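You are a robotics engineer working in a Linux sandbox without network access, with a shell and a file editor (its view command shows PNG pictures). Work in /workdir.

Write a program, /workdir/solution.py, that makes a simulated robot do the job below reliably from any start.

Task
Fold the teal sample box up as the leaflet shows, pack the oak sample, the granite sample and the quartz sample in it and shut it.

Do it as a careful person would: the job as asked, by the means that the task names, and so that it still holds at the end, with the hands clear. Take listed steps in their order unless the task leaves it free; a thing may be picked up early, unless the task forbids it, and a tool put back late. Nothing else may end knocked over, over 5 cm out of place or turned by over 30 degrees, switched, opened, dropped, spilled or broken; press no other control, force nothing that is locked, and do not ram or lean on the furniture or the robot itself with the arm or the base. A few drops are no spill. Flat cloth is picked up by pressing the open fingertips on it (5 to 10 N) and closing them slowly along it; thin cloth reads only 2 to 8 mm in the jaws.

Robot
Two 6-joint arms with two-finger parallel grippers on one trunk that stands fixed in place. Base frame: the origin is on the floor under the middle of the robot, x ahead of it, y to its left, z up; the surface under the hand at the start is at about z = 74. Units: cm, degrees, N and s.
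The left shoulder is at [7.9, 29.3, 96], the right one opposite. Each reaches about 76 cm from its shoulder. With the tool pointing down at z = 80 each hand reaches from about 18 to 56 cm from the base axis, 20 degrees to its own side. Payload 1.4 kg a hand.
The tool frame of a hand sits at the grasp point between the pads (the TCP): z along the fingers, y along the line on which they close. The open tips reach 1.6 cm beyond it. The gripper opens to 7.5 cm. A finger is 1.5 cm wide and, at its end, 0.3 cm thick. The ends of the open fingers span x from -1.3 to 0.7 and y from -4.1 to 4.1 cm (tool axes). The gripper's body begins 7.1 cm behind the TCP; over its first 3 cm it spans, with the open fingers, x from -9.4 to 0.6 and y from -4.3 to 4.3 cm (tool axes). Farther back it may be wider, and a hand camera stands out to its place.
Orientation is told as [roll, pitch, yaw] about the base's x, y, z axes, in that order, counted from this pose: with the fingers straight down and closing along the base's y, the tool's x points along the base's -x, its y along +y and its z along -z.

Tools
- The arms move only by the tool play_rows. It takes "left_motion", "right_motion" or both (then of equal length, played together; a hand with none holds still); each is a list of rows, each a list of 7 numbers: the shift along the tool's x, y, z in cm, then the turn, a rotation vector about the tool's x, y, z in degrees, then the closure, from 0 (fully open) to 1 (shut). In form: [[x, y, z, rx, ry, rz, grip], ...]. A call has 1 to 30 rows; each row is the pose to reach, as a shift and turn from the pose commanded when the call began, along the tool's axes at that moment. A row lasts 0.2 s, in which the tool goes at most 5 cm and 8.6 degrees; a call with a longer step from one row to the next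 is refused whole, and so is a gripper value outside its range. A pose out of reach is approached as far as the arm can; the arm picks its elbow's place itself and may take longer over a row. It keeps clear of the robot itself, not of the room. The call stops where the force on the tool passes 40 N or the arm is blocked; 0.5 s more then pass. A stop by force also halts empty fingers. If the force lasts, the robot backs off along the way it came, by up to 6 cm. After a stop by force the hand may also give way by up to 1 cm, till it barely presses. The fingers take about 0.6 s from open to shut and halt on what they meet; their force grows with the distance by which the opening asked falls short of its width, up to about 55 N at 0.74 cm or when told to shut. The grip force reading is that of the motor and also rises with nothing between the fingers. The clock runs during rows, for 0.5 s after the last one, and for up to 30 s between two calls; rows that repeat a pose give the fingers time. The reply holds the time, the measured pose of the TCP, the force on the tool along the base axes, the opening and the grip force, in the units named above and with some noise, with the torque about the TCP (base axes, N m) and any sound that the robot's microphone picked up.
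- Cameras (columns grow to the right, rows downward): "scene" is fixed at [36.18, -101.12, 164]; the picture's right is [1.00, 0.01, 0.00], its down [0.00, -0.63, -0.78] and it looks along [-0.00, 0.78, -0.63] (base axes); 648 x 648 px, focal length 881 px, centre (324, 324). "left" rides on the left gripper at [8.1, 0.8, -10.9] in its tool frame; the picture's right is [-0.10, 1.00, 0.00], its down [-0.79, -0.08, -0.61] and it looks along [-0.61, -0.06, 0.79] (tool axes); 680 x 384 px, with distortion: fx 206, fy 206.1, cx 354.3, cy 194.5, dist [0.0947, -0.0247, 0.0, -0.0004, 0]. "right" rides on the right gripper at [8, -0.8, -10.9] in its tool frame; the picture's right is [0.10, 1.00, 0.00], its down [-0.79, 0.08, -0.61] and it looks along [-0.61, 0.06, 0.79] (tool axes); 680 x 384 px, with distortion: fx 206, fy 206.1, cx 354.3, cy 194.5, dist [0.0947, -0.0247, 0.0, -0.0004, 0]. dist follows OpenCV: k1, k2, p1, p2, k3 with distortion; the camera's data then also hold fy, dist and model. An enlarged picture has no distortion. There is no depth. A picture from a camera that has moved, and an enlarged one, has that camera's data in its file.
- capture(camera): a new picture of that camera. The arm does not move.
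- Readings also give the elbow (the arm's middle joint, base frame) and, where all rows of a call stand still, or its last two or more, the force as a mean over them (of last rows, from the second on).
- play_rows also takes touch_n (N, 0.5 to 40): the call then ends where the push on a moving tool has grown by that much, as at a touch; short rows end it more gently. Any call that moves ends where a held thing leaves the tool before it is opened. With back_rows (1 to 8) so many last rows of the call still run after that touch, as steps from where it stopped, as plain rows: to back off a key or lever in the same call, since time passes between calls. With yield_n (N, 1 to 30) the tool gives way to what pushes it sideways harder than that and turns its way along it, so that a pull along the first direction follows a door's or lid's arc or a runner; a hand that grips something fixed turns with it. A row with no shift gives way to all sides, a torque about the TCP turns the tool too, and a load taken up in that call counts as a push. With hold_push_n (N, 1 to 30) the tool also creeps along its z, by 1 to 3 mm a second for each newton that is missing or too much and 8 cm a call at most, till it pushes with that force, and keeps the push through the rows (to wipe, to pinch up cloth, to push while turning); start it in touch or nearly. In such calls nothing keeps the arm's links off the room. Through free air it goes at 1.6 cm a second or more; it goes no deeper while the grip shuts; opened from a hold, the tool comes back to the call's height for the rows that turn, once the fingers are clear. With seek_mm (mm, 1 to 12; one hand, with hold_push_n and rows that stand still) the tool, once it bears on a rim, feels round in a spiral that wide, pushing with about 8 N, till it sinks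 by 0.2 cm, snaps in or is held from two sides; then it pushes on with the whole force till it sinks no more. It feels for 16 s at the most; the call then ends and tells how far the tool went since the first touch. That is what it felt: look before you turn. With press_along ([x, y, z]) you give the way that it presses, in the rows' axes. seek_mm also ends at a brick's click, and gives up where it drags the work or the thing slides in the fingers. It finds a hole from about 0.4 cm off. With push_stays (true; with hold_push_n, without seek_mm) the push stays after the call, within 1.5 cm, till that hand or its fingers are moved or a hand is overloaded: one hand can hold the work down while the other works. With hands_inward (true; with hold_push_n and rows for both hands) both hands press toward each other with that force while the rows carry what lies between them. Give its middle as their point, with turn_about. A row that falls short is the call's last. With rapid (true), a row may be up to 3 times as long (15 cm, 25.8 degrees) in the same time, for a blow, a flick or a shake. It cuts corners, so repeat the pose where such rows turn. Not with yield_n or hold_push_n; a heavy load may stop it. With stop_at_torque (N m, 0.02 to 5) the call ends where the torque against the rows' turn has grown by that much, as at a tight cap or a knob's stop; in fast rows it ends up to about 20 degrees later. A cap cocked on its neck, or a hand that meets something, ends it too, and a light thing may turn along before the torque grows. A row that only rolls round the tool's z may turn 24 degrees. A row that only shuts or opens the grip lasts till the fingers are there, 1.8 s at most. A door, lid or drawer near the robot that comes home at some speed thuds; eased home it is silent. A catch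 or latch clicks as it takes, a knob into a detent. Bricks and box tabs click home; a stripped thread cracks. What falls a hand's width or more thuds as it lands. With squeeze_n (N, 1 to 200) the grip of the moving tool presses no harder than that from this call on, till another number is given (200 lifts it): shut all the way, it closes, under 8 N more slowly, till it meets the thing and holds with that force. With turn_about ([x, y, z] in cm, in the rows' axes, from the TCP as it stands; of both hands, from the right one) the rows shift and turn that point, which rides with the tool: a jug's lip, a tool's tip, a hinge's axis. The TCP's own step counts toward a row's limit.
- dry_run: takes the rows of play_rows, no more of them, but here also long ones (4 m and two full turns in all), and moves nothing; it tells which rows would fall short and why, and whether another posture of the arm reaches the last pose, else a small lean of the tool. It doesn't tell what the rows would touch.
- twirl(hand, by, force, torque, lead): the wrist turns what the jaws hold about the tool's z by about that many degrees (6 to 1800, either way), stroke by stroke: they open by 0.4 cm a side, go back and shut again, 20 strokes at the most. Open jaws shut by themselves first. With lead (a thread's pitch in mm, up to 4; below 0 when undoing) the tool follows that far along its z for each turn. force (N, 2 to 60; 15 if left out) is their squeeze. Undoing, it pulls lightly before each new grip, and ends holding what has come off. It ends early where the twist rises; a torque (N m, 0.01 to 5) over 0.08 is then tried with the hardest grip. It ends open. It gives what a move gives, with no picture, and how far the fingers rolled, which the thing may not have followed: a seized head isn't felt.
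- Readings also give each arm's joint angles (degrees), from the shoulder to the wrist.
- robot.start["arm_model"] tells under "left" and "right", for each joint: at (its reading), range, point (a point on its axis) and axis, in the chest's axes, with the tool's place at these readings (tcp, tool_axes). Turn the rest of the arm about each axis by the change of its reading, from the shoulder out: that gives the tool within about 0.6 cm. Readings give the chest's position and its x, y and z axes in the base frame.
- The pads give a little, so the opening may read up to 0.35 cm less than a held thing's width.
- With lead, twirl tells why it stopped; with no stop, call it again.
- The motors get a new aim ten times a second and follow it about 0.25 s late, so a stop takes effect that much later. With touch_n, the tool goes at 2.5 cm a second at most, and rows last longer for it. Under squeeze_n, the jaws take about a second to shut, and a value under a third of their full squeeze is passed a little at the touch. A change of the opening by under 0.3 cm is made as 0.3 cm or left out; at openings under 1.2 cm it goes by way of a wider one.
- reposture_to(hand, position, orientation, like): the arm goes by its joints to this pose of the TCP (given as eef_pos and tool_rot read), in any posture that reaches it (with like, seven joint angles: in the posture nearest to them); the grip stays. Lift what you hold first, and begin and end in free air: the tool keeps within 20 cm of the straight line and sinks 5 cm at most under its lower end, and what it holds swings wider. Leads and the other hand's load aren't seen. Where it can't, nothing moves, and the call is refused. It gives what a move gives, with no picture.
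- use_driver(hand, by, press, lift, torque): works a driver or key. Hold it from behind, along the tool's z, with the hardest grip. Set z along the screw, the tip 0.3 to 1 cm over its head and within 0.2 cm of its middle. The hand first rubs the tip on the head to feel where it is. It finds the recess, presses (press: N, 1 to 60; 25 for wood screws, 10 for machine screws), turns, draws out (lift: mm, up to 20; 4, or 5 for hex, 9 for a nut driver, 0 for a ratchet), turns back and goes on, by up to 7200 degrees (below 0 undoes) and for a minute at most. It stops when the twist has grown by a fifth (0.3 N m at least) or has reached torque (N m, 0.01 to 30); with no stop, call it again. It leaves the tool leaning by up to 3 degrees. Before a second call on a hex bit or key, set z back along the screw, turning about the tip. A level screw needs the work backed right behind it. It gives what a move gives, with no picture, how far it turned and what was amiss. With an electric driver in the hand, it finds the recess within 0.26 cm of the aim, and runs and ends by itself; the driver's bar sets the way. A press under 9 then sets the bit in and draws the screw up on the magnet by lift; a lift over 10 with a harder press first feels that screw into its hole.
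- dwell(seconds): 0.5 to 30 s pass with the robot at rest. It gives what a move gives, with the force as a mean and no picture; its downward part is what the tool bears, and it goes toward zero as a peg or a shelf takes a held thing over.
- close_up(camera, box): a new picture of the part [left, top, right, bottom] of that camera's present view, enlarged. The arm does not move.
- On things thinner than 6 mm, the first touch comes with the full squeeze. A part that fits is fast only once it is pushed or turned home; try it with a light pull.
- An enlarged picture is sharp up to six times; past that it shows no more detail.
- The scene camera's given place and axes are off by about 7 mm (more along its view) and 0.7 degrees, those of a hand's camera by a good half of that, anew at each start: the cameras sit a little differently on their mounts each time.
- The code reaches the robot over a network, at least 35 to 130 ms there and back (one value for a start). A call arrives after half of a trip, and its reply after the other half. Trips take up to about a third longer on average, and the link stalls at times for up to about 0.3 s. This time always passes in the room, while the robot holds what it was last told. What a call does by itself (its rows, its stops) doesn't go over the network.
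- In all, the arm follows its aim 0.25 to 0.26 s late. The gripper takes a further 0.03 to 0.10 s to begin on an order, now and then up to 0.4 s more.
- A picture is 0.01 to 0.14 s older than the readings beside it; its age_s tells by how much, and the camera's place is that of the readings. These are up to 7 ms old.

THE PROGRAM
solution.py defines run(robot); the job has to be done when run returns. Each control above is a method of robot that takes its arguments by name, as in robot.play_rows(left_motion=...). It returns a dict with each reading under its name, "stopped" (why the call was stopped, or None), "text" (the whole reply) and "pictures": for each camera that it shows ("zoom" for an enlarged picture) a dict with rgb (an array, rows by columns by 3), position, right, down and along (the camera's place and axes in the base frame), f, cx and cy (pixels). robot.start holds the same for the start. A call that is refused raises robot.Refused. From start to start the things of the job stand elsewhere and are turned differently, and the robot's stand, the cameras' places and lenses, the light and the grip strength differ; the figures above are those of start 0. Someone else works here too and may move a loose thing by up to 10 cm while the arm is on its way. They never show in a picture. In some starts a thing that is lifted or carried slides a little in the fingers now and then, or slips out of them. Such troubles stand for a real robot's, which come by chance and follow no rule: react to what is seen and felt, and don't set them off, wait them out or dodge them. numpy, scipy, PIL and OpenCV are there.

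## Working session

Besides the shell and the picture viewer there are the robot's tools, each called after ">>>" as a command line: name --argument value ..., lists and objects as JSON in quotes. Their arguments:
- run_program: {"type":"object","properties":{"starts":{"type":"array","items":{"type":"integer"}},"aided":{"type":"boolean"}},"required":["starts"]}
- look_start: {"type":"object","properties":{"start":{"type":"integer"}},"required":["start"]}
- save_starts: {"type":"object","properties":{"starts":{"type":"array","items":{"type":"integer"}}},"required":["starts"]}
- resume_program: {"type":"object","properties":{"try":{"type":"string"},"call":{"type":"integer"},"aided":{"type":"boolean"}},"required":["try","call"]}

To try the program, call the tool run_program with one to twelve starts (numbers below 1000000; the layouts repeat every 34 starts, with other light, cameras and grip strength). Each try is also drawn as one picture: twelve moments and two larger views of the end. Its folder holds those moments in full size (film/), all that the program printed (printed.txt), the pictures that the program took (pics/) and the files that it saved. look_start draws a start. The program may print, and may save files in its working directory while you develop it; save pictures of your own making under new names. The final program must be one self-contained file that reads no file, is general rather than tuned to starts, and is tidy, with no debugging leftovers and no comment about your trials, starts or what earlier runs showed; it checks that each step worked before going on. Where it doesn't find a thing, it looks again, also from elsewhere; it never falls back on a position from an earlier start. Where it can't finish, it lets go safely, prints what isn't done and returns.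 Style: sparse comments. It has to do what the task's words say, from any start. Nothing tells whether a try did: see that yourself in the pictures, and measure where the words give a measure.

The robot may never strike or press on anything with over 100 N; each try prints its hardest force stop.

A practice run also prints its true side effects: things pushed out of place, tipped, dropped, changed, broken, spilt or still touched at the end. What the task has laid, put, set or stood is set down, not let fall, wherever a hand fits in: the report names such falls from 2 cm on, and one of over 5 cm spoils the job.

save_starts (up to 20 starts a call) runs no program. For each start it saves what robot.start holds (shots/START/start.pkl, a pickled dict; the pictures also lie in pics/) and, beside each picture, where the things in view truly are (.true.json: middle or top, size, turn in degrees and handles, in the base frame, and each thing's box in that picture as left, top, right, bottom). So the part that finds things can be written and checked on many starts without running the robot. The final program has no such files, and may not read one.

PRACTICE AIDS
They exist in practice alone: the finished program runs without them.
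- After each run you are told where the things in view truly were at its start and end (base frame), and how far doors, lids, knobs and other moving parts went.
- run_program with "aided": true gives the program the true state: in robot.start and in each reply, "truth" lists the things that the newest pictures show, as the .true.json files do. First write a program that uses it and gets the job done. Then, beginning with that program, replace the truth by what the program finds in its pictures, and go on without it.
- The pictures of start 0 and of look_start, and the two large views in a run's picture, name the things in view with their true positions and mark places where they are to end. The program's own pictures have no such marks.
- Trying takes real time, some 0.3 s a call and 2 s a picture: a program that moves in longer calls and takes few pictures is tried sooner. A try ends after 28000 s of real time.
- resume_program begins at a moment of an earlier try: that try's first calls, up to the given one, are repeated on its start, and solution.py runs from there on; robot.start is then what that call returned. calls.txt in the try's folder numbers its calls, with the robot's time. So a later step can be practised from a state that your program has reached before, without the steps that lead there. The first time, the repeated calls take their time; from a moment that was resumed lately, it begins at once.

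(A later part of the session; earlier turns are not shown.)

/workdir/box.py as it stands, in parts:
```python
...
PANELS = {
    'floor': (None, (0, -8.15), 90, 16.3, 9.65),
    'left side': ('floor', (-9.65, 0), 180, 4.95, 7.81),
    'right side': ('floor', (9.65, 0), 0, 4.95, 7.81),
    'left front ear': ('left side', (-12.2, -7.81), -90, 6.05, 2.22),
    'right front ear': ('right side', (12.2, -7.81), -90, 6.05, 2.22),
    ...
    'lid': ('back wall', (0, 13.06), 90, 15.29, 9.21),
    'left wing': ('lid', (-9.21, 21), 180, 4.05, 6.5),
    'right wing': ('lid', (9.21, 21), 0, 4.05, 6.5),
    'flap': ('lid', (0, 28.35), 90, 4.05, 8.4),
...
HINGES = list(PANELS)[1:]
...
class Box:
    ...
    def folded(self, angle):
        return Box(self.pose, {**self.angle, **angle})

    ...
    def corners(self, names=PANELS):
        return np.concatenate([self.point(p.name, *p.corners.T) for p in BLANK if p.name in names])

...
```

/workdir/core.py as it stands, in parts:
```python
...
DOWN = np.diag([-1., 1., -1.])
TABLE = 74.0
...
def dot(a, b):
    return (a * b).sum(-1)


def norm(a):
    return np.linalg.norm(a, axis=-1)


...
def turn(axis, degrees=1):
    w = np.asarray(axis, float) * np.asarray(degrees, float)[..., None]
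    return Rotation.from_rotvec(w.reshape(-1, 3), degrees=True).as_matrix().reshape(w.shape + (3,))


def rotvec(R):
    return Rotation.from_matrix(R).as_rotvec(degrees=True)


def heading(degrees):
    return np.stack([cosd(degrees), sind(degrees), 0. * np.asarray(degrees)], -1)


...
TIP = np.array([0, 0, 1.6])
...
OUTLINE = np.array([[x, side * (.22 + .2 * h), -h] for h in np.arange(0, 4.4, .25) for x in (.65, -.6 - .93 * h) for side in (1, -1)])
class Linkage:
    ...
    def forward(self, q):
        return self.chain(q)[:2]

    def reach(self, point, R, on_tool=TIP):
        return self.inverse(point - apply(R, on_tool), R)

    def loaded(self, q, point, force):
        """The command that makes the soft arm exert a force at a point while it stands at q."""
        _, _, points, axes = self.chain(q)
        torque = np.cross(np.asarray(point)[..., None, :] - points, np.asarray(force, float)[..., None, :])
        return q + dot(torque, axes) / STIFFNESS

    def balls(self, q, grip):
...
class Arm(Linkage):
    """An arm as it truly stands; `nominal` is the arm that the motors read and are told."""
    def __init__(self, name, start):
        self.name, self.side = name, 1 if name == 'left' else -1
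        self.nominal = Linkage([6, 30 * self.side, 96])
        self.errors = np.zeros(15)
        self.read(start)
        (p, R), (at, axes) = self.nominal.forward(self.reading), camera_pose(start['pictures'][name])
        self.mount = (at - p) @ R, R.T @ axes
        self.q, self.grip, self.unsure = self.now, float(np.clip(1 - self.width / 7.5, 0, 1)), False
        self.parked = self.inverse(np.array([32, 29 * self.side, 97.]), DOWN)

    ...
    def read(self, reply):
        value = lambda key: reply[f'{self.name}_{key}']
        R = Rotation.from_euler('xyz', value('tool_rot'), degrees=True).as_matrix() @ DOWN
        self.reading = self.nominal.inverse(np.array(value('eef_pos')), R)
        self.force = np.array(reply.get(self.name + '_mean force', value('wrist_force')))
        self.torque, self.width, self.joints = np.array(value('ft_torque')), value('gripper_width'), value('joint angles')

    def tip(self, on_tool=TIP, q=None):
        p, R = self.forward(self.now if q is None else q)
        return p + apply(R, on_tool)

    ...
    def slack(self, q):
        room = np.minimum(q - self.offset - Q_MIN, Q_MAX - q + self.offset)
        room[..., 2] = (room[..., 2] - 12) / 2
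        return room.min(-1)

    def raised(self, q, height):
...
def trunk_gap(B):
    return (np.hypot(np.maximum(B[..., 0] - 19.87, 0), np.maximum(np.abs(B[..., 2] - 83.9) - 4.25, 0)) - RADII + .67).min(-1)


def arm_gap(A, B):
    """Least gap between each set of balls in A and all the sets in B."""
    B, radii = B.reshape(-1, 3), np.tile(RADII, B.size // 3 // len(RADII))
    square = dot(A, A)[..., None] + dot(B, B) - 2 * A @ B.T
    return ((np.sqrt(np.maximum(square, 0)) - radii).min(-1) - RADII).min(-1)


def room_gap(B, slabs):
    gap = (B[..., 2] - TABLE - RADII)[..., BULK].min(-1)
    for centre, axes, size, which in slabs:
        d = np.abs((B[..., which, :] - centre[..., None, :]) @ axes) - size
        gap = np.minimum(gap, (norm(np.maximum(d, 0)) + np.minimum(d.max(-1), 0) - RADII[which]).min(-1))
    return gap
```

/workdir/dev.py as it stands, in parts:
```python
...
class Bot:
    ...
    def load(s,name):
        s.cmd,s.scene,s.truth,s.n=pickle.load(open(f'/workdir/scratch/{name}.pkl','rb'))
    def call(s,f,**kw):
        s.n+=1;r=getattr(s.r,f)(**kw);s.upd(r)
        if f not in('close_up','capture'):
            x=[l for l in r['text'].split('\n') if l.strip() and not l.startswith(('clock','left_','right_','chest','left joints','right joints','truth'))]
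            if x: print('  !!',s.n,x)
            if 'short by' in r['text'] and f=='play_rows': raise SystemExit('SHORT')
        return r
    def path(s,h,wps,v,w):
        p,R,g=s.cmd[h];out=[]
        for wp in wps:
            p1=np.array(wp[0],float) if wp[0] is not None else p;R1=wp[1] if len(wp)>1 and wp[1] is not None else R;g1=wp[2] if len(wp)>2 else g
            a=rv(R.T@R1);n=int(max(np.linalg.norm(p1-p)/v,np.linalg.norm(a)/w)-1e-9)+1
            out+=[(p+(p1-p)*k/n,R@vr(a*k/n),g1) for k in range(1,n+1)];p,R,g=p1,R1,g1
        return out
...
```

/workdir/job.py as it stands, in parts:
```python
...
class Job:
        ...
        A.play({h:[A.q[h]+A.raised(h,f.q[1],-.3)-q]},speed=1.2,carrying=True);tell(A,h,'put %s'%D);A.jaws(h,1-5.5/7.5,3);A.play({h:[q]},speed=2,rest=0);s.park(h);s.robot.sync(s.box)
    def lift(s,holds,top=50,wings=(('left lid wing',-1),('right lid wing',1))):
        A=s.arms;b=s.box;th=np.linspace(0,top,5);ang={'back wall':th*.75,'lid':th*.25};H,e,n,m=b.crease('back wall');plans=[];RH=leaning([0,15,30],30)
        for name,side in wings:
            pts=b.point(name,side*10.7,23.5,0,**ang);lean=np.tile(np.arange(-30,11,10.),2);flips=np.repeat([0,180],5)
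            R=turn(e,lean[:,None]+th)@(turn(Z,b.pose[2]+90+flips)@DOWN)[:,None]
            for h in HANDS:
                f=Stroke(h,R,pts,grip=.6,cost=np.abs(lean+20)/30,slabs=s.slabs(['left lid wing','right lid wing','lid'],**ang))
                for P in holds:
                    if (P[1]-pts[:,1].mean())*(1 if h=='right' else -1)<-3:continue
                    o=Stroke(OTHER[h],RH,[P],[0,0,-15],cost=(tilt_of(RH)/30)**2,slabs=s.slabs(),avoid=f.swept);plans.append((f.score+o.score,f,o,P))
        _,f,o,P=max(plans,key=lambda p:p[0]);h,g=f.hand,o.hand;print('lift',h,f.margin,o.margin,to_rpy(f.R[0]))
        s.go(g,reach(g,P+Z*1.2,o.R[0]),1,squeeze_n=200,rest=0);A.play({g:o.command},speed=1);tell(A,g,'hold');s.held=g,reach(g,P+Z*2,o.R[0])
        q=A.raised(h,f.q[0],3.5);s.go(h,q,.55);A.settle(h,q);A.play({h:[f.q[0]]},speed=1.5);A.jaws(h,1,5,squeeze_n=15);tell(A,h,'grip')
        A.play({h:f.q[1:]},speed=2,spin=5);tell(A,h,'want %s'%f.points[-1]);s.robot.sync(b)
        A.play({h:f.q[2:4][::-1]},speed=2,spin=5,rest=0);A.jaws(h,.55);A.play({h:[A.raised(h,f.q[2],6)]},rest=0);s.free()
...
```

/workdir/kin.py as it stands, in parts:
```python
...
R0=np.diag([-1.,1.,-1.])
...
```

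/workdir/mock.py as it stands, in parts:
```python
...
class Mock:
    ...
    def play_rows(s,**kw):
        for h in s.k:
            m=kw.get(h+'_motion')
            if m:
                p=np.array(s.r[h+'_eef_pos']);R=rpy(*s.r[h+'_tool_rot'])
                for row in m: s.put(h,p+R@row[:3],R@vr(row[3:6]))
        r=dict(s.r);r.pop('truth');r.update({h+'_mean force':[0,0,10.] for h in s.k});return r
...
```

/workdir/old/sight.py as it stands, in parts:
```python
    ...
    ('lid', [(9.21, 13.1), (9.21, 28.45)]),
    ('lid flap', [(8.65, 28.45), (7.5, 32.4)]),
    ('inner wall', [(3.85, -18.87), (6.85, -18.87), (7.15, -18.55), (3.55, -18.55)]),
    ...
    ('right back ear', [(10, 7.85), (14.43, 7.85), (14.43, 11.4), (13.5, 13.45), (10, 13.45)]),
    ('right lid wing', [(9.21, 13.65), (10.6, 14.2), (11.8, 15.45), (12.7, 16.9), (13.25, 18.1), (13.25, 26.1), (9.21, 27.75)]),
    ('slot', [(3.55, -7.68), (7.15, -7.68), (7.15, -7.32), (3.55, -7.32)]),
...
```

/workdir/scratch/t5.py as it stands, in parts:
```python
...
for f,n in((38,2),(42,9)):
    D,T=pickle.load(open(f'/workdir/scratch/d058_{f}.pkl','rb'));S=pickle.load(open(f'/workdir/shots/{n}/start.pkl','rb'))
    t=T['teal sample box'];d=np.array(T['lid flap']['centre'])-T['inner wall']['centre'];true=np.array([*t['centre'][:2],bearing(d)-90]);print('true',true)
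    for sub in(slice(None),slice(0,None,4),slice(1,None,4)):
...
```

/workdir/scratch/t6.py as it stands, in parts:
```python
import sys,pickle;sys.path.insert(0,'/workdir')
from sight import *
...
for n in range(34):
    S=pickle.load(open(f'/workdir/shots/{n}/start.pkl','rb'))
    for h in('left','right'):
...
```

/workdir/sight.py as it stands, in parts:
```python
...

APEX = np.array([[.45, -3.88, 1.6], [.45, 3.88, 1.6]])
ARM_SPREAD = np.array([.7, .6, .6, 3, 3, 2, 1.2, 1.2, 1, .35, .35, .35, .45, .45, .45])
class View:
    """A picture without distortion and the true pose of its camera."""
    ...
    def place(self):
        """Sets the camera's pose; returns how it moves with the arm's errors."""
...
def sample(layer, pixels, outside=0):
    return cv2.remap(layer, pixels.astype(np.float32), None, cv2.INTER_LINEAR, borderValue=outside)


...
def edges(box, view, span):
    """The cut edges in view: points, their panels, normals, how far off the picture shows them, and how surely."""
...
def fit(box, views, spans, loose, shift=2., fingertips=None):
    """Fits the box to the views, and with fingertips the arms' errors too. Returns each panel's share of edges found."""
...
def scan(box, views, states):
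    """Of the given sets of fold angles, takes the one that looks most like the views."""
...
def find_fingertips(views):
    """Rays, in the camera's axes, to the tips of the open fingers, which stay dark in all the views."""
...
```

```bash
cd /workdir && sed -i 's/APEX = np.array(\[\[.45, -3.88, 1.6\], \[.45, 3.88, 1.6\]\])/APEX = np.array([[.45, -3.98, 1.6], [.45, 3.98, 1.6]])/' sight.py && sed -i 's/self.parked = self.inverse(np.array(\[32, 29 \* self.side, 97.\]), DOWN)/self.parked = self.inverse(np.array([34, 28 * self.side, 104.]), turn(Y, -6) @ DOWN)/' core.py && cat > arms.py <<'E'
from sight import *

# ---- Moving


def leaning(tilts, yaw_step=20):
    """Tool rotations: every yaw, leaning every way by the given angles."""
    leans = [turn(heading(a), t) for t in tilts for a in range(0, 360 if t else 1, 30)]
    return (np.array(leans)[:, None] @ turn(Z, np.arange(0, 360, yaw_step)) @ DOWN).reshape(-1, 3, 3)


def tilt_of(R):
    return np.degrees(np.arccos(np.clip(-R[..., 2, 2], -1, 1)))


def bulge(R, toward, depth):
    """How far the lowest centimetres of the shut fingers stand out from their tip in a direction."""
    points = OUTLINE @ np.swapaxes(R, -1, -2)
    return np.where(points[..., 2] < depth, dot(points, toward[..., None, :]), 0).max(-1)


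class Stroke:
    """The best of many ways to lead a point of the tool along a path; it can be done if margin > 0."""

    def __init__(self, arm, rotations, points, forces=(0, 0, 0), on_tool=TIP, grip=1, cost=0, slabs=(), avoid=None, keep=120):
        points = np.asarray(points, float)
        R = rotations if rotations.ndim == 4 else rotations[:, None]
        q = arm.reach(points, R + np.zeros(points.shape + (3,)), on_tool)
        command = arm.loaded(q, points, np.broadcast_to(forces, points.shape))
        margin = np.minimum(arm.slack(q), arm.slack(command)).min(-1) / 4
        cost = cost + 0 * margin
        margin = np.minimum(margin, trunk_gap(arm.told(command[:, [0, -1]], grip)).min(-1) + .5)
        merit = lambda: np.minimum(margin, 2) + 3 * np.minimum(margin - 1, 0) - cost
        keep = np.argsort(-merit())[:keep if margin.max() > 0 else 1]
        q, command, margin, cost = q[keep], command[keep], margin[keep], cost[keep]
        true, told = arm.balls(q, grip), arm.told(command, grip)
        margin = np.minimum(margin, np.minimum(trunk_gap(told) + .5, room_gap(true, slabs) + 1).min(-1))
        if avoid is not None:
            margin = np.minimum(margin, np.minimum(arm_gap(true, avoid[0]), arm_gap(told, avoid[1])).min(-1) - .5)
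        i = np.argmax(merit())
        self.arm, self.score, self.margin, self.choice = arm, merit()[i], margin[i], keep[i]
        self.q, self.command, self.swept = q[i], command[i], (true[i], told[i])
        self.R = arm.forward(self.q)[1]
        self.points = points[keep[i]] if points.ndim == 3 else points


def route(arm, start, goal, slabs, grip, other):
    """The least gap and the joint angles of a way through the air, coming down from above."""
    best = None
    for clear in (7, 12, 20):
        ends = [arm.raised(q, max(TABLE + clear - arm.forward(q)[0][2], 0)) for q in (start, goal)]
        for via in ([], [np.r_[arm.parked[:3], ends[1][3:]]], [arm.parked]):
            way = [ends[0], *via, ends[1]]
            q = np.concatenate([np.linspace(a, b, 14) for a, b in zip(way, way[1:])])
            told = arm.told(np.r_[q, np.linspace(ends[1], goal, 4)], grip)
            gap = min(trunk_gap(told[:-4]).min() + .5, room_gap(arm.balls(q, grip), slabs).min() - .5, arm_gap(told, other).min() - .5)
            if best is None or gap > best[0]:
                best = gap, way + [goal]
            if gap > 1:
                return best
    return best


class Body:
    """The robot's two arms and its cameras."""

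    def __init__(self, robot):
        self.robot, self.reply = robot, robot.start
        self.arms = left, right = Arm('left', robot.start), Arm('right', robot.start)
        left.other, right.other = right, left
        self.scene = View(robot.start['pictures']['scene'])

    def take(self, reply):
        self.reply = reply
        for arm in self.arms:
            arm.read(reply)

    def rows(self, arm, path, grips, speed, spin):
        rows, now = [], np.r_[arm.q, arm.grip if np.ndim(grips) else grips]
        for goal in np.c_[path, np.broadcast_to(grips, len(path))]:
            for count in range(1, 300):
                between = np.linspace(now, goal, count + 1)
                p, R = arm.nominal.forward(between[:, :6] - arm.offset)
                if norm(np.diff(p, axis=0)).max() <= speed and norm(rotvec(np.swapaxes(R[:-1], 1, 2) @ R[1:])).max() <= spin:
                    break
            rows += list(between[1:])
            now = goal
        return rows

    def play(self, paths, grip=None, speed=4., spin=8., rest=2, carrying=False, **options):
        """Leads the arms through lists of joint angles; False if a stop or a limit cut it short."""
        rows = {arm: self.rows(arm, path, arm.grip if grip is None else grip, speed, spin) for arm, path in paths.items()}
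        count = max(map(len, rows.values())) + rest
        rows = {arm: np.array(r + r[-1:] * (count - len(r))) for arm, r in rows.items()}
        for first in range(0, count, 30):
            part, motion = {arm: r[first:first + 30] for arm, r in rows.items()}, {}
            for arm, r in part.items():
                (p0, R0), (p, R) = arm.nominal.forward(arm.q - arm.offset), arm.nominal.forward(r[:, :6] - arm.offset)
                motion[arm.name + '_motion'] = np.c_[(p - p0) @ R0, rotvec(R0.T @ R), r[:, 6].clip(0, 1)].tolist()
            self.take(self.robot.play_rows(**motion, **options))
            stop, text = self.reply['stopped'] or '', self.reply['text']
            for arm, r in part.items():
                arm.q, arm.grip = r[-1, :6], r[-1, 6]
            if not stop and 'short by' not in text:
                continue
            for arm in self.arms:
                arm.unsure = True
                if arm in part or f'({arm.name} hand)' in stop:
                    arm.q = arm.now
            row = re.search(r'in row (\d+)', text)
            if carrying or not row or 'left the tool' not in text:
                return False
            left = {arm: r[min(first + int(row[1]), count - 1):] for arm, r in rows.items()}
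            return self.play({arm: r[:, :6] for arm, r in left.items()}, next(iter(left.values()))[:, 6], speed, spin, 0, **options)
        return True

    def jaws(self, arm, grip, rest=3, **options):
        return self.play({arm: [arm.q]}, grip, rest=rest, **options)

    def settle(self, arm, goal, near=.2):
        """Takes up the slack of the joints until the tip stands where it should."""
        for _ in range(4):
            if norm(arm.tip() - arm.tip(q=goal)) > near:
                self.play({arm: [arm.q + np.clip(.8 * (goal - arm.now), -2, 2)]})

    def anchor(self, arm):
        """Sets the commanded pose anew after a stop has left it in doubt."""
        if arm.unsure:
            p, R = arm.nominal.forward(arm.q - arm.offset)
            angles = Rotation.from_matrix(R @ DOWN).as_euler('xyz', degrees=True)
            self.take(self.robot.reposture_to(hand=arm.name, position=p.tolist(), orientation=angles.tolist(), like=arm.joints))
            arm.unsure = False

    def picture(self, arm, window):
        view = View(self.robot.close_up(camera=arm.name if arm else 'scene', box=[int(v) for v in window])['pictures']['zoom'], arm)
        if not arm:
            view.slip, view.spread = self.scene.slip, self.scene.spread
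            view.place()
        return view

    def look(self, arm, points, tiles=1):
        """Enlarged pictures of the points, from a hand's camera or, with no arm, the scene's."""
        given = self.robot.start['pictures'][arm.name if arm else 'scene']
        at, R = self.scene.at, self.scene.R
        if arm:
            p, tool = arm.forward(arm.now)
            at, R = p + tool @ arm.mount[0], tool @ arm.mount[1]
        d = (points - at) @ R
        d = d[d[:, 2] > .3 * norm(d)]
        xy = d[:, :2] / d[:, 2:]
        r2, (k1, k2) = dot(xy, xy)[:, None].clip(0, 3), given.get('dist', (0, 0))[:2]
        size = np.array(given['rgb'].shape[1::-1])
        pixels = np.clip([given['cx'], given['cy']] + given['f'] * xy * (1 + k1 * r2 + k2 * r2 ** 2), 0, size)
        if len(pixels) < 2:
            return []
        parts = np.array_split(pixels[np.argsort(pixels[:, np.ptp(pixels / size, axis=0).argmax()])], tiles)
        cuts = [np.r_[part, following[:1]] for part, following in zip(parts, parts[1:] + parts[-1:])]
        return [self.picture(arm, np.r_[np.maximum(c.min(0) - size / 24, 0), np.minimum(c.max(0) + size / 24, size)]) for c in cuts]
E
cat > rig.py <<'E'
"""dev harness: counts calls, keeps truth, checkpoints"""
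import pickle,json,time,numpy as np
from arms import *
from kin import to_rpy
np.set_printoptions(precision=1,suppress=True,linewidth=220)
LONG={'left wing':'left lid wing','right wing':'right lid wing','flap':'lid flap'}
class Tap:
    def __init__(s,robot,start=None):
        s.mock=type(robot).__name__=='Mock';s.r=robot;s.start=dict(robot.start);s.n=0;s.truth={};s.Refused=getattr(robot,'Refused',Exception);s.upd(robot.start)
        if start is not None:s.resumed=robot.start;s.start=pickle.load(open(f'/workdir/shots/{start}/start.pkl','rb'))
    def upd(s,r):
        for t in r.get('truth',[]) or []: s.truth[t['name'].replace('teal sample box ','')]=t
    def __getattr__(s,f):
        def call(**kw):
            s.n+=1;r=getattr(s.r,f)(**kw);s.upd(r)
            if f not in('close_up','capture'):
                x=[l[:170] for l in r['text'].split('\n') if l.strip() and not l.startswith(('clock','left_','right_','chest','left joints','right joints','truth','stops so','hardest press'))]
                if x: print('  !!',s.n,x,r['stopped'],r['left_wrist_force'],r['right_wrist_force'])
            return r
        return call
    def true_box(s):
        t=s.truth['teal sample box'];return Box([*t['centre'][:2],t['yaw']],{k:s.truth.get(LONG.get(k,k),{}).get('now',0) for k in HINGES})
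def overlay(box,v):
    im=v.rgb.copy();im[v.hidden>0]=im[v.hidden>0]//2+np.uint8([60,0,60]);P,N,g,o,w,due=edges(box,v,.3)
    for p,ok,d in zip(v.pixels(P)[0],w*(abs(o)<.15),due):
        if d>.05:cv2.circle(im,(int(round(p[0]*4)),int(round(p[1]*4))),4,(255,255,0) if ok>.3*d else (255,0,0),-1,cv2.LINE_AA,2)
    return im
def sheet(ims,path,cols=3,w=540):
    ims=[cv2.resize(i,None,fx=min(w/i.shape[1],w*.57/i.shape[0]),fy=min(w/i.shape[1],w*.57/i.shape[0]),interpolation=cv2.INTER_AREA) for i in ims];h=int(w*.57)+1
    S=np.zeros((h*-(-len(ims)//cols),w*cols,3),np.uint8)
    for k,i in enumerate(ims):S[k//cols*h:,k%cols*w:][:i.shape[0],:i.shape[1]]=i
    cv2.imwrite(path,S[...,::-1])
E
cat > scratch/t7.py <<'E'
import sys;sys.path.insert(0,'/workdir')
from rig import *
D,T=pickle.load(open(f'/workdir/scratch/d058_38.pkl','rb'));S=pickle.load(open(f'/workdir/shots/2/start.pkl','rb'))
arms={h:Arm(h,S) for h in('left','right')};V=[];tips={};b=Box([38,2.9,4])
for h,a in arms.items():
    V+=[View(d[2]['pictures']['zoom'],a) for d in D if d[0]==h and len(d)==4][::3]
    tips[a]=find_fingertips([View(d[3]['pictures']['zoom'],a) for d in D if d[0]==h and len(d)==4][::3])
sc=View(S['pictures']['scene']);print(fit(b,V+[sc],(4,4,3,2,1.2,.7,.4,.3,.3),{},fingertips=tips)['all'],b.pose,sc.slip,[a.errors.round(2) for a in arms.values()])
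pickle.dump(([a.errors for a in arms.values()],sc.slip),open('/workdir/scratch/cal2.pkl','wb'))
E
python scratch/t7.py; cat > solution.py <<'E'
import sys;sys.path.insert(0,'/workdir')
from rig import *
def run(robot):
    robot=Tap(robot,2);B=Body(robot);E,B.scene.slip=pickle.load(open('/workdir/scratch/cal2.pkl','rb'));B.scene.place();B.scene.spread=np.repeat([.2,.1],3);B.take(robot.resumed)
    for a,e in zip(B.arms,E):a.errors=e;a.q=a.now;a.unsure=True;a.grip=1-a.width/7.5
    for a in B.arms:B.play({a:[a.raised(a.q,8),a.parked]},0);B.anchor(a)
    B.picture(None,[0,0,648,648]);b=robot.true_box()
    V=[v for a in(*B.arms,None) for v in B.look(a,b.corners(),2 if a else 1)]
    b=robot.true_box();print(b.pose,b.angle)
    pickle.dump((b,V),open('/workdir/scratch/v_%d.pkl'%sum(b.angle.values()),'wb'))
E
rm -f scratch/v_*.pkl
```

```text
0.6884648757557604 [38.5  2.7  4.1] [ 0.5  0.2 -0.   0.6  0.1 -0. ] [array([ 0.5, -0.2, -0. , -1.6,  1.7,  0.3, -0.3,  0.2, -0. ,  0.5, -0.2,  0.1,  0.2, -0.2, -0.2]), array([-0.2,  0.4,  0.1, -2.6, -0.7, -0.2, -0.5, -0.4,  0.5,  0.3, -0.3, -0.6, -0.1,  0.4,  0.1])]
```

>>> resume_program --try "055_start2" --call 47 --aided true

```text
start 2: the program ran to its end; ended at 100 s after 10 calls; force stops 0; side effects: none; picture: runs/059_start2/film.png
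truly, at the start (base frame, cm): teal sample box middle [38.0, 2.9, 74.1], turned 4.0 degrees; oak sample middle [39.7, 46.0, 75.0], turned 92.0 degrees; teal sample box inside top [37.9, 3.1, 74.3], turned 4.0 degrees; granite sample middle [36.8, -26.3, 75.0], turned 143.0 degrees; quartz sample middle [57.8, -21.0, 75.0], turned -96.0 degrees; teal sample box left front ear middle [26.6, -8.6, 74.1], turned to -0.0 degrees (shut 90.0, open 0.0); teal sample box left back ear middle [25.2, 12.6, 74.1], turned to 0.0 degrees (shut 90.0, open 0.0); teal sample box back wall middle [37.2, 13.5, 74.1], turned to -0.0 degrees (shut 90.0, open 0.0); teal sample box inner wall middle [39.1, -13.2, 74.1], turned to -0.0 degrees (shut 90.0, open 0.0); teal sample box wall top middle [38.9, -10.4, 74.1], turned to -0.0 degrees (shut 90.0, open 0.0); teal sample box front wall middle [38.7, -7.7, 74.1], turned to -0.0 degrees (shut 90.0, open 0.0); teal sample box left side middle [25.9, 2.1, 74.1], turned to 0.0 degrees (shut 90.0, open 0.0); teal sample box left lid wing middle [25.4, 23.2, 74.1], turned to 0.0 degrees (shut 90.0, open 0.0); teal sample box lid middle [36.5, 23.6, 74.1], turned to 0.0 degrees (shut 90.0, open 0.0); teal sample box right back ear middle [49.3, 14.3, 74.1], turned to 0.0 degrees (shut 90.0, open 0.0); teal sample box right lid wing middle [47.6, 24.7, 74.1], turned to 0.0 degrees (shut 90.0, open 0.0)
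truly, at the end (base frame, cm): teal sample box middle [38.3, 3.3, 74.2], turned 4.0 degrees; oak sample middle [39.7, 46.0, 75.0], turned 92.0 degrees; teal sample box inside top [38.3, 3.4, 74.3], turned 4.0 degrees; granite sample middle [36.8, -26.3, 75.0], turned 143.0 degrees; quartz sample middle [57.8, -21.0, 75.0], turned -96.0 degrees; teal sample box lid middle [36.7, 23.9, 74.1], turned to -0.0 degrees (shut 90.0, open 0.0); teal sample box lid flap middle [35.9, 33.5, 74.2], turned to 0.0 degrees (shut 90.0, open 0.0); teal sample box left lid wing middle [25.6, 23.4, 74.2], turned to 0.1 degrees (shut 90.0, open 0.0); teal sample box right lid wing middle [47.7, 25.1, 74.2], turned to 0.0 degrees (shut 90.0, open 0.0); teal sample box back wall middle [37.5, 13.9, 74.1], turned to 0.0 degrees (shut 90.0, open 0.0); teal sample box left back ear middle [25.6, 12.9, 75.0], turned to 0.0 degrees (shut 90.0, open 0.0); teal sample box inner wall middle [39.5, -12.8, 74.6], turned to 10.0 degrees (shut 90.0, open 0.0); teal sample box wall top middle [39.3, -10.1, 74.2], turned to 0.1 degrees (shut 90.0, open 0.0); teal sample box left front ear middle [27.2, -8.4, 75.0], turned to 0.0 degrees (shut 90.0, open 0.0); teal sample box right back ear middle [49.5, 14.7, 74.2], turned to 0.0 degrees (shut 90.0, open 0.0); teal sample box front wall middle [39.1, -7.3, 74.2], turned to -0.0 degrees (shut 90.0, open 0.0)
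truly, parts that move: teal sample box left front ear turns from 90 (shut) to 0 (open) degrees: -0 at the start, -0 to -0 on the way, 0 at the end; teal sample box left back ear turns from 90 (shut) to 0 (open) degrees: 0 at the start, 0 to 0 on the way, 0 at the end; teal sample box back wall turns from 90 (shut) to 0 (open) degrees: -0 at the start, -0 to 0.1 on the way, 0 at the end; teal sample box inner wall turns from 90 (shut) to 0 (open) degrees: -0 at the start, -0.2 to 18.5 on the way, 10 at the end; teal sample box wall top turns from 90 (shut) to 0 (open) degrees: -0 at the start, -0.3 to 0.3 on the way, 0.1 at the end; teal sample box front wall turns from 90 (shut) to 0 (open) degrees: -0 at the start, -0.1 to 0.2 on the way, -0 at the end; teal sample box left side turns from 90 (shut) to 0 (open) degrees: 0 at the start, 0 to 44.6 on the way, 19.2 at the end; teal sample box left lid wing turns from 90 (shut) to 0 (open) degrees: 0 at the start, 0 to 0.1 on the way, 0.1 at the end
[38.3  3.3  4. ] {'left side': 0, 'right side': 0, 'left front ear': 0.0, 'right front ear': 0.0, 'left back ear': 0.0, 'right back ear': 0.0, 'front wall': -0.0, 'wall top': 0.1, 'inner wall': 10.0, 'back wall': 0.0, 'lid': -0.0, 'left wing': 0.1, 'right wing': 0.0, 'flap': 0.0}
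```

>>> resume_program --try "044_start2" --call 92 --aided true

```text
start 2: the program ran to its end; ended at 220 s after 10 calls; force stops 0; side effects: none; picture: runs/060_start2/film.png
truly, at the start (base frame, cm): teal sample box middle [38.0, 2.9, 74.1], turned 4.0 degrees; oak sample middle [39.7, 46.0, 75.0], turned 92.0 degrees; teal sample box inside top [37.9, 3.1, 74.3], turned 4.0 degrees; granite sample middle [36.8, -26.3, 75.0], turned 143.0 degrees; quartz sample middle [57.8, -21.0, 75.0], turned -96.0 degrees; teal sample box left front ear middle [26.6, -8.6, 74.1], turned to -0.0 degrees (shut 90.0, open 0.0); teal sample box left back ear middle [25.2, 12.6, 74.1], turned to 0.0 degrees (shut 90.0, open 0.0); teal sample box back wall middle [37.2, 13.5, 74.1], turned to -0.0 degrees (shut 90.0, open 0.0); teal sample box inner wall middle [39.1, -13.2, 74.1], turned to -0.0 degrees (shut 90.0, open 0.0); teal sample box wall top middle [38.9, -10.4, 74.1], turned to -0.0 degrees (shut 90.0, open 0.0); teal sample box front wall middle [38.7, -7.7, 74.1], turned to -0.0 degrees (shut 90.0, open 0.0); teal sample box left side middle [25.9, 2.1, 74.1], turned to 0.0 degrees (shut 90.0, open 0.0); teal sample box left lid wing middle [25.4, 23.2, 74.1], turned to 0.0 degrees (shut 90.0, open 0.0); teal sample box lid middle [36.5, 23.6, 74.1], turned to 0.0 degrees (shut 90.0, open 0.0); teal sample box right back ear middle [49.3, 14.3, 74.1], turned to 0.0 degrees (shut 90.0, open 0.0); teal sample box right lid wing middle [47.6, 24.7, 74.1], turned to 0.0 degrees (shut 90.0, open 0.0)
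truly, at the end (base frame, cm): teal sample box middle [40.1, 2.5, 74.2], turned 3.0 degrees; oak sample middle [39.7, 46.0, 75.0], turned 92.0 degrees; teal sample box inside top [40.1, 2.7, 74.3], turned 3.0 degrees; granite sample middle [36.8, -26.3, 75.0], turned 143.0 degrees; quartz sample middle [57.8, -21.0, 75.0], turned -96.0 degrees; teal sample box lid flap middle [38.7, 32.9, 74.2], turned to 0.0 degrees (shut 90.0, open 0.0); teal sample box left lid wing middle [28.0, 23.0, 74.2], turned to 0.0 degrees (shut 90.0, open 0.0); teal sample box lid middle [39.1, 23.2, 74.1], turned to -0.0 degrees (shut 90.0, open 0.0); teal sample box left back ear middle [28.2, 11.9, 76.6], turned to -39.5 degrees (shut 90.0, open 0.0); teal sample box back wall middle [39.6, 13.1, 74.2], turned to 0.0 degrees (shut 90.0, open 0.0); teal sample box right lid wing middle [50.2, 24.1, 74.2], turned to 0.0 degrees (shut 90.0, open 0.0); teal sample box inner wall middle [40.9, -13.6, 74.2], turned to -0.0 degrees (shut 90.0, open 0.0); teal sample box left front ear middle [29.1, -8.1, 76.6], turned to -39.5 degrees (shut 90.0, open 0.0); teal sample box right back ear middle [50.9, 13.0, 76.7], turned to -38.5 degrees (shut 90.0, open 0.0); teal sample box wall top middle [40.7, -10.9, 74.2], turned to -0.0 degrees (shut 90.0, open 0.0); teal sample box front wall middle [40.6, -8.1, 74.2], turned to 0.1 degrees (shut 90.0, open 0.0)
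truly, parts that move: teal sample box left front ear turns from 90 (shut) to 0 (open) degrees: -0 at the start, -77.9 to 0.2 on the way, -39.5 at the end; teal sample box left back ear turns from 90 (shut) to 0 (open) degrees: 0 at the start, -77.8 to 0 on the way, -39.5 at the end; teal sample box back wall turns from 90 (shut) to 0 (open) degrees: -0 at the start, -0.5 to 0.1 on the way, 0 at the end; teal sample box inner wall turns from 90 (shut) to 0 (open) degrees: -0 at the start, -0 to -0 on the way, -0 at the end; teal sample box wall top turns from 90 (shut) to 0 (open) degrees: -0 at the start, -0 to -0 on the way, -0 at the end; teal sample box front wall turns from 90 (shut) to 0 (open) degrees: -0 at the start, -0 to 0.3 on the way, 0.1 at the end; teal sample box left side turns from 90 (shut) to 0 (open) degrees: 0 at the start, 0 to 160.8 on the way, 90.1 at the end; teal sample box left lid wing turns from 90 (shut) to 0 (open) degrees: 0 at the start, 0 to 0 on the way, 0 at the end
[40.1  2.5  3. ] {'left side': 0, 'right side': 0, 'left front ear': -39.5, 'right front ear': -39.2, 'left back ear': -39.5, 'right back ear': -38.5, 'front wall': 0.1, 'wall top': -0.0, 'inner wall': -0.0, 'back wall': 0.0, 'lid': -0.0, 'left wing': 0.0, 'right wing': 0.0, 'flap': 0.0}
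```

>>> resume_program --try "053_start2" --call 411 --aided true

```text
start 2: the program ran to its end; ended at 878 s after 10 calls; force stops 0; side effects: none; picture: runs/061_start2/film.png
truly, at the start (base frame, cm): teal sample box middle [38.0, 2.9, 74.1], turned 4.0 degrees; oak sample middle [39.7, 46.0, 75.0], turned 92.0 degrees; teal sample box inside top [37.9, 3.1, 74.3], turned 4.0 degrees; granite sample middle [36.8, -26.3, 75.0], turned 143.0 degrees; quartz sample middle [57.8, -21.0, 75.0], turned -96.0 degrees; teal sample box left front ear middle [26.6, -8.6, 74.1], turned to -0.0 degrees (shut 90.0, open 0.0); teal sample box left back ear middle [25.2, 12.6, 74.1], turned to 0.0 degrees (shut 90.0, open 0.0); teal sample box back wall middle [37.2, 13.5, 74.1], turned to -0.0 degrees (shut 90.0, open 0.0); teal sample box inner wall middle [39.1, -13.2, 74.1], turned to -0.0 degrees (shut 90.0, open 0.0); teal sample box wall top middle [38.9, -10.4, 74.1], turned to -0.0 degrees (shut 90.0, open 0.0); teal sample box front wall middle [38.7, -7.7, 74.1], turned to -0.0 degrees (shut 90.0, open 0.0); teal sample box left side middle [25.9, 2.1, 74.1], turned to 0.0 degrees (shut 90.0, open 0.0); teal sample box left lid wing middle [25.4, 23.2, 74.1], turned to 0.0 degrees (shut 90.0, open 0.0); teal sample box lid middle [36.5, 23.6, 74.1], turned to 0.0 degrees (shut 90.0, open 0.0); teal sample box right back ear middle [49.3, 14.3, 74.1], turned to 0.0 degrees (shut 90.0, open 0.0); teal sample box right lid wing middle [47.6, 24.7, 74.1], turned to 0.0 degrees (shut 90.0, open 0.0)
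truly, at the end (base frame, cm): teal sample box middle [37.5, -2.3, 74.1], turned -6.0 degrees; oak sample middle [31.6, -1.9, 75.3], turned -95.0 degrees; teal sample box inside top [37.5, -2.1, 74.3], turned -6.0 degrees; granite sample middle [37.4, -1.1, 75.3], turned -96.0 degrees; quartz sample middle [43.0, -1.7, 75.3], turned 84.0 degrees; teal sample box lid flap middle [40.6, 25.4, 80.4], turned to 75.6 degrees (shut 90.0, open 0.0); teal sample box left lid wing middle [30.6, 18.9, 78.5], turned to 88.8 degrees (shut 90.0, open 0.0); teal sample box lid middle [39.8, 18.0, 76.6], turned to 6.1 degrees (shut 90.0, open 0.0); teal sample box wall top middle [36.6, -10.1, 79.0], turned to 92.3 degrees (shut 90.0, open 0.0); teal sample box right lid wing middle [48.5, 16.9, 78.5], turned to 101.0 degrees (shut 90.0, open 0.0); teal sample box front wall middle [36.5, -10.4, 76.6], turned to 89.4 degrees (shut 90.0, open 0.0); teal sample box inner wall middle [36.6, -9.7, 76.6], turned to 86.9 degrees (shut 90.0, open 0.0); teal sample box left back ear middle [31.4, 5.7, 76.6], turned to 100.3 degrees (shut 90.0, open 0.0); teal sample box back wall middle [38.7, 8.2, 74.5], turned to 7.6 degrees (shut 90.0, open 0.0); teal sample box right back ear middle [45.2, 4.1, 76.6], turned to 103.1 degrees (shut 90.0, open 0.0); teal sample box left side middle [27.8, -1.2, 76.6], turned to 89.5 degrees (shut 90.0, open 0.0)
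truly, parts that move: teal sample box left front ear turns from 90 (shut) to 0 (open) degrees: -0 at the start, -0 to 89.6 on the way, 89.6 at the end; teal sample box left back ear turns from 90 (shut) to 0 (open) degrees: 0 at the start, 0 to 100.3 on the way, 100.3 at the end; teal sample box back wall turns from 90 (shut) to 0 (open) degrees: -0 at the start, -0 to 7.6 on the way, 7.6 at the end; teal sample box inner wall turns from 90 (shut) to 0 (open) degrees: -0 at the start, -0 to 86.9 on the way, 86.9 at the end; teal sample box wall top turns from 90 (shut) to 0 (open) degrees: -0 at the start, -0 to 92.3 on the way, 92.3 at the end; teal sample box front wall turns from 90 (shut) to 0 (open) degrees: -0 at the start, -0 to 89.4 on the way, 89.4 at the end; teal sample box left side turns from 90 (shut) to 0 (open) degrees: 0 at the start, 0 to 89.5 on the way, 89.5 at the end; teal sample box left lid wing turns from 90 (shut) to 0 (open) degrees: 0 at the start, 0 to 88.8 on the way, 88.8 at the end
[37.5 -2.3 -6. ] {'left side': 89.5, 'right side': 90.2, 'left front ear': 89.6, 'right front ear': 0, 'left back ear': 100.3, 'right back ear': 103.1, 'front wall': 89.4, 'wall top': 92.3, 'inner wall': 86.9, 'back wall': 7.6, 'lid': 6.1, 'left wing': 88.8, 'right wing': 101.0, 'flap': 75.6}
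```

```bash
cd /workdir && ls scratch/v_*.pkl && cat > scratch/t8.py <<'E'
import sys,glob;sys.path.insert(0,'/workdir')
from rig import *
ims=[];rng=np.random.default_rng(0)
for f in sorted(glob.glob('/workdir/scratch/v_*.pkl')):
    t,V=pickle.load(open(f,'rb'));A=t.angle
    if A['left front ear']<-30:A['left side']=90.1;A['right side']=92
    elif A['lid']>3:A['right front ear']=90
    else:A['left side']=19.2
    b=Box(t.pose+[1.5,-1,2],{k:v+(abs(v)>3)*rng.normal(0,5) for k,v in A.items()});t0=time.time()
    q=fit(b,V,(2,1.2,.7,.4,.3,.3),{k:8 if abs(v)>3 else .5 for k,v in A.items()})
    print(b.pose-t.pose,'%.1f s'%(time.time()-t0),{k[:12]:(round(b.angle[k]-v,1),round(q[k],2)) for k,v in A.items() if abs(v)>3},round(q['all'],2))
    for k,v in A.items():
        if abs(v)>3 and k not in('wall top',):
            c=b.folded({});t0=time.time();scan(c,V,[{k:a} for a in np.arange(-50 if 'ear' in k else 0,125,2.5)]);print('   ',k,v,c.angle[k],'%.1fs'%(time.time()-t0),end='')
    print();ims+=[overlay(b,v) for v in V]+[np.zeros((9,9,3),np.uint8)]
sheet(ims[:6]+ims[-6:],'/workdir/scratch/m.png')
E
python scratch/t8.py 2>&1 | sed 's/np.float64//g'
```

```text
scratch/v_-156.pkl
scratch/v_10.pkl
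scratch/v_1020.pkl
[ 0.4 -0.1 -0.1] 0.3 s {'left side': ((0.7), (0.92)), 'right side': ((1.4), (0.96)), 'left front e': ((0.4), (0.69)), 'right front ': ((-0.0), (0.8)), 'left back ea': ((0.3), (0.89)), 'right back e': ((-1.0), (0.93))} 0.89
    left side 90.1 90.0 0.2s    right side 92 92.5 0.2s    left front ear -39.5 -37.5 0.1s    right front ear -39.2 -37.5 0.1s    left back ear -39.5 -40.0 0.1s    right back ear -38.5 -37.5 0.1s
[ 0.3 -0.2  0.6] 0.3 s {'left side': ((1.6), (0.97)), 'inner wall': ((1.4), (0.99))} 0.71
    left side 19.2 22.5 0.2s    inner wall 10.0 10.0 0.2s
[ 0.3 -0.3 -0.3] 0.2 s {'left side': ((0.7), (0.56)), 'right side': ((1.4), (0.97)), 'left front e': ((-3.1), (0.29)), 'right front ': ((-1.0), (0.5)), 'left back ea': ((0.2), (0.78)), 'right back e': ((0.9), (0.52)), 'front wall': ((1.6), (0.82)), 'wall top': ((2.0), (0.9)), 'inner wall': ((-3.3), (0.81)), 'back wall': ((-1.6), (0.96)), 'lid': ((1.7), (0.77)), 'left wing': ((0.8), (0.9)), 'right wing': ((-0.6), (0.95)), 'flap': ((-0.1), (0.91))} 0.79
    left side 89.5 90.0 0.2s    right side 90.2 92.5 0.2s    left front ear 89.6 122.5 0.1s    right front ear 90 122.5 0.1s    left back ear 100.3 105.0 0.1s    right back ear 103.1 107.5 0.1s    front wall 89.4 90.0 0.3s    inner wall 86.9 15.0 0.2s    back wall 7.6 5.0 0.8s    lid 6.1 7.5 0.5s    left wing 88.8 90.0 0.0s    right wing 101.0 100.0 0.0s    flap 75.6 75.0 0.1s
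```

View /workdir/scratch/m.png

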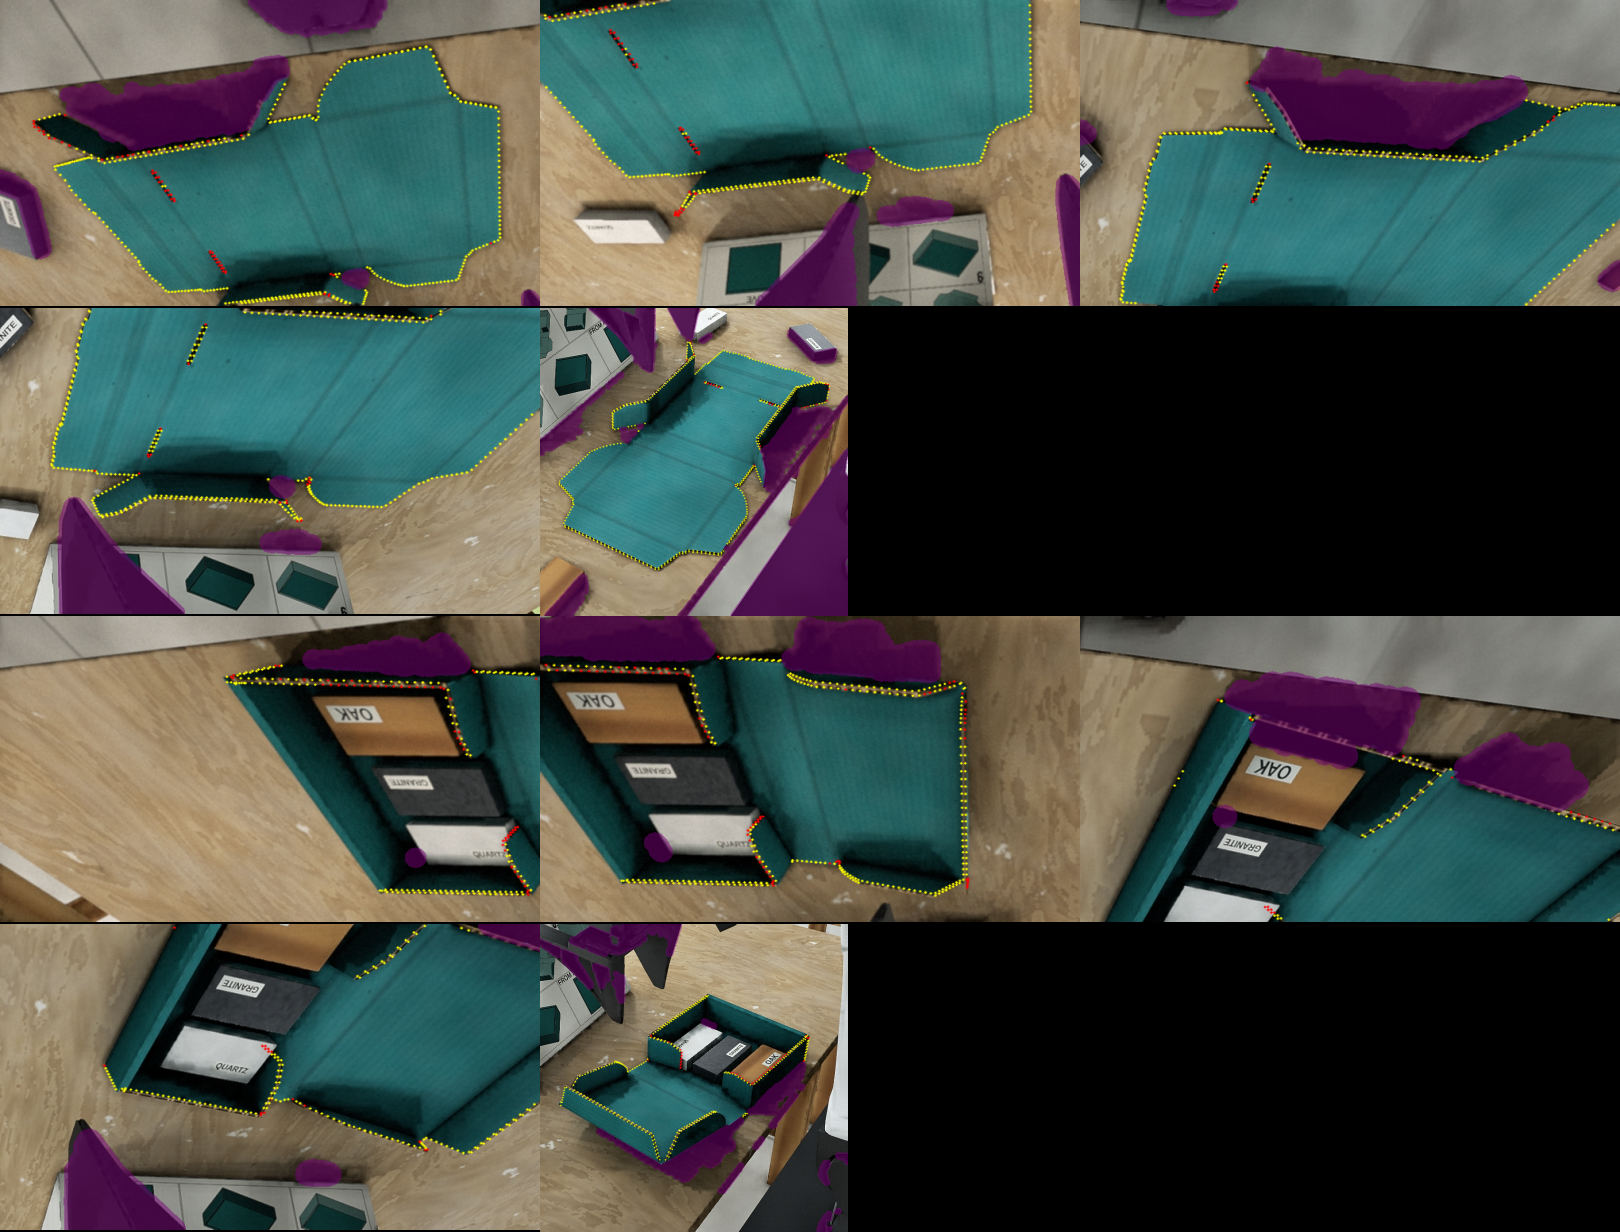

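```bash
cd /workdir
cat > scratch/t9.py <<'E'
import sys;sys.path.insert(0,'/workdir')
from rig import *
ims=[]
for f,n in((38,2),(42,9)):
    D,T=pickle.load(open(f'/workdir/scratch/d058_{f}.pkl','rb'));S=pickle.load(open(f'/workdir/shots/{n}/start.pkl','rb'))
    t=T['teal sample box'];arms={h:Arm(h,S) for h in('left','right')};V=[];b=Box([*t['centre'][:2],t['yaw']])
    for h,a in arms.items():V+=[View(d[2]['pictures']['zoom'],a) for d in D if d[0]==h and len(d)==4][::3]
    V.append(View(S['pictures']['scene']));fit(b,V,(4,4,3,2,1.2,.7,.4,.3,.3),{},fingertips={a:[] for a in arms.values()})
    for z in(74,76):
        P=np.stack(np.meshgrid(np.arange(8,92,.25),np.arange(-75,75,.25),[z],indexing='ij'),-1)[:,:,0]
        C=np.array([sample(v.smooth,v.pixels(P)[0],(np.nan,)*3) for v in V])
        hid=np.array([sample(v.hidden,v.pixels(P)[0],1) for v in V])>.5
        warm=(C[...,0]-C[...,2])/(C.sum(-1)+12)
        C2=C.copy();C2[hid]=np.nan
        import warnings;warnings.simplefilter('ignore')
        med=np.nan_to_num(np.nanmedian(C2,0));w=np.nansum(warm>.09,0)/np.maximum(np.isfinite(warm).sum(0),1)
        ims+=[med.astype(np.uint8)]+([np.repeat(w[...,None]*255,3,2).astype(np.uint8)] if z==76 else [])
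cv2.imwrite('/workdir/scratch/m.png',np.hstack([np.vstack(ims[:3]),np.vstack(ims[3:])])[...,::-1])
E
python scratch/t9.py
```

```text
(no output)
```

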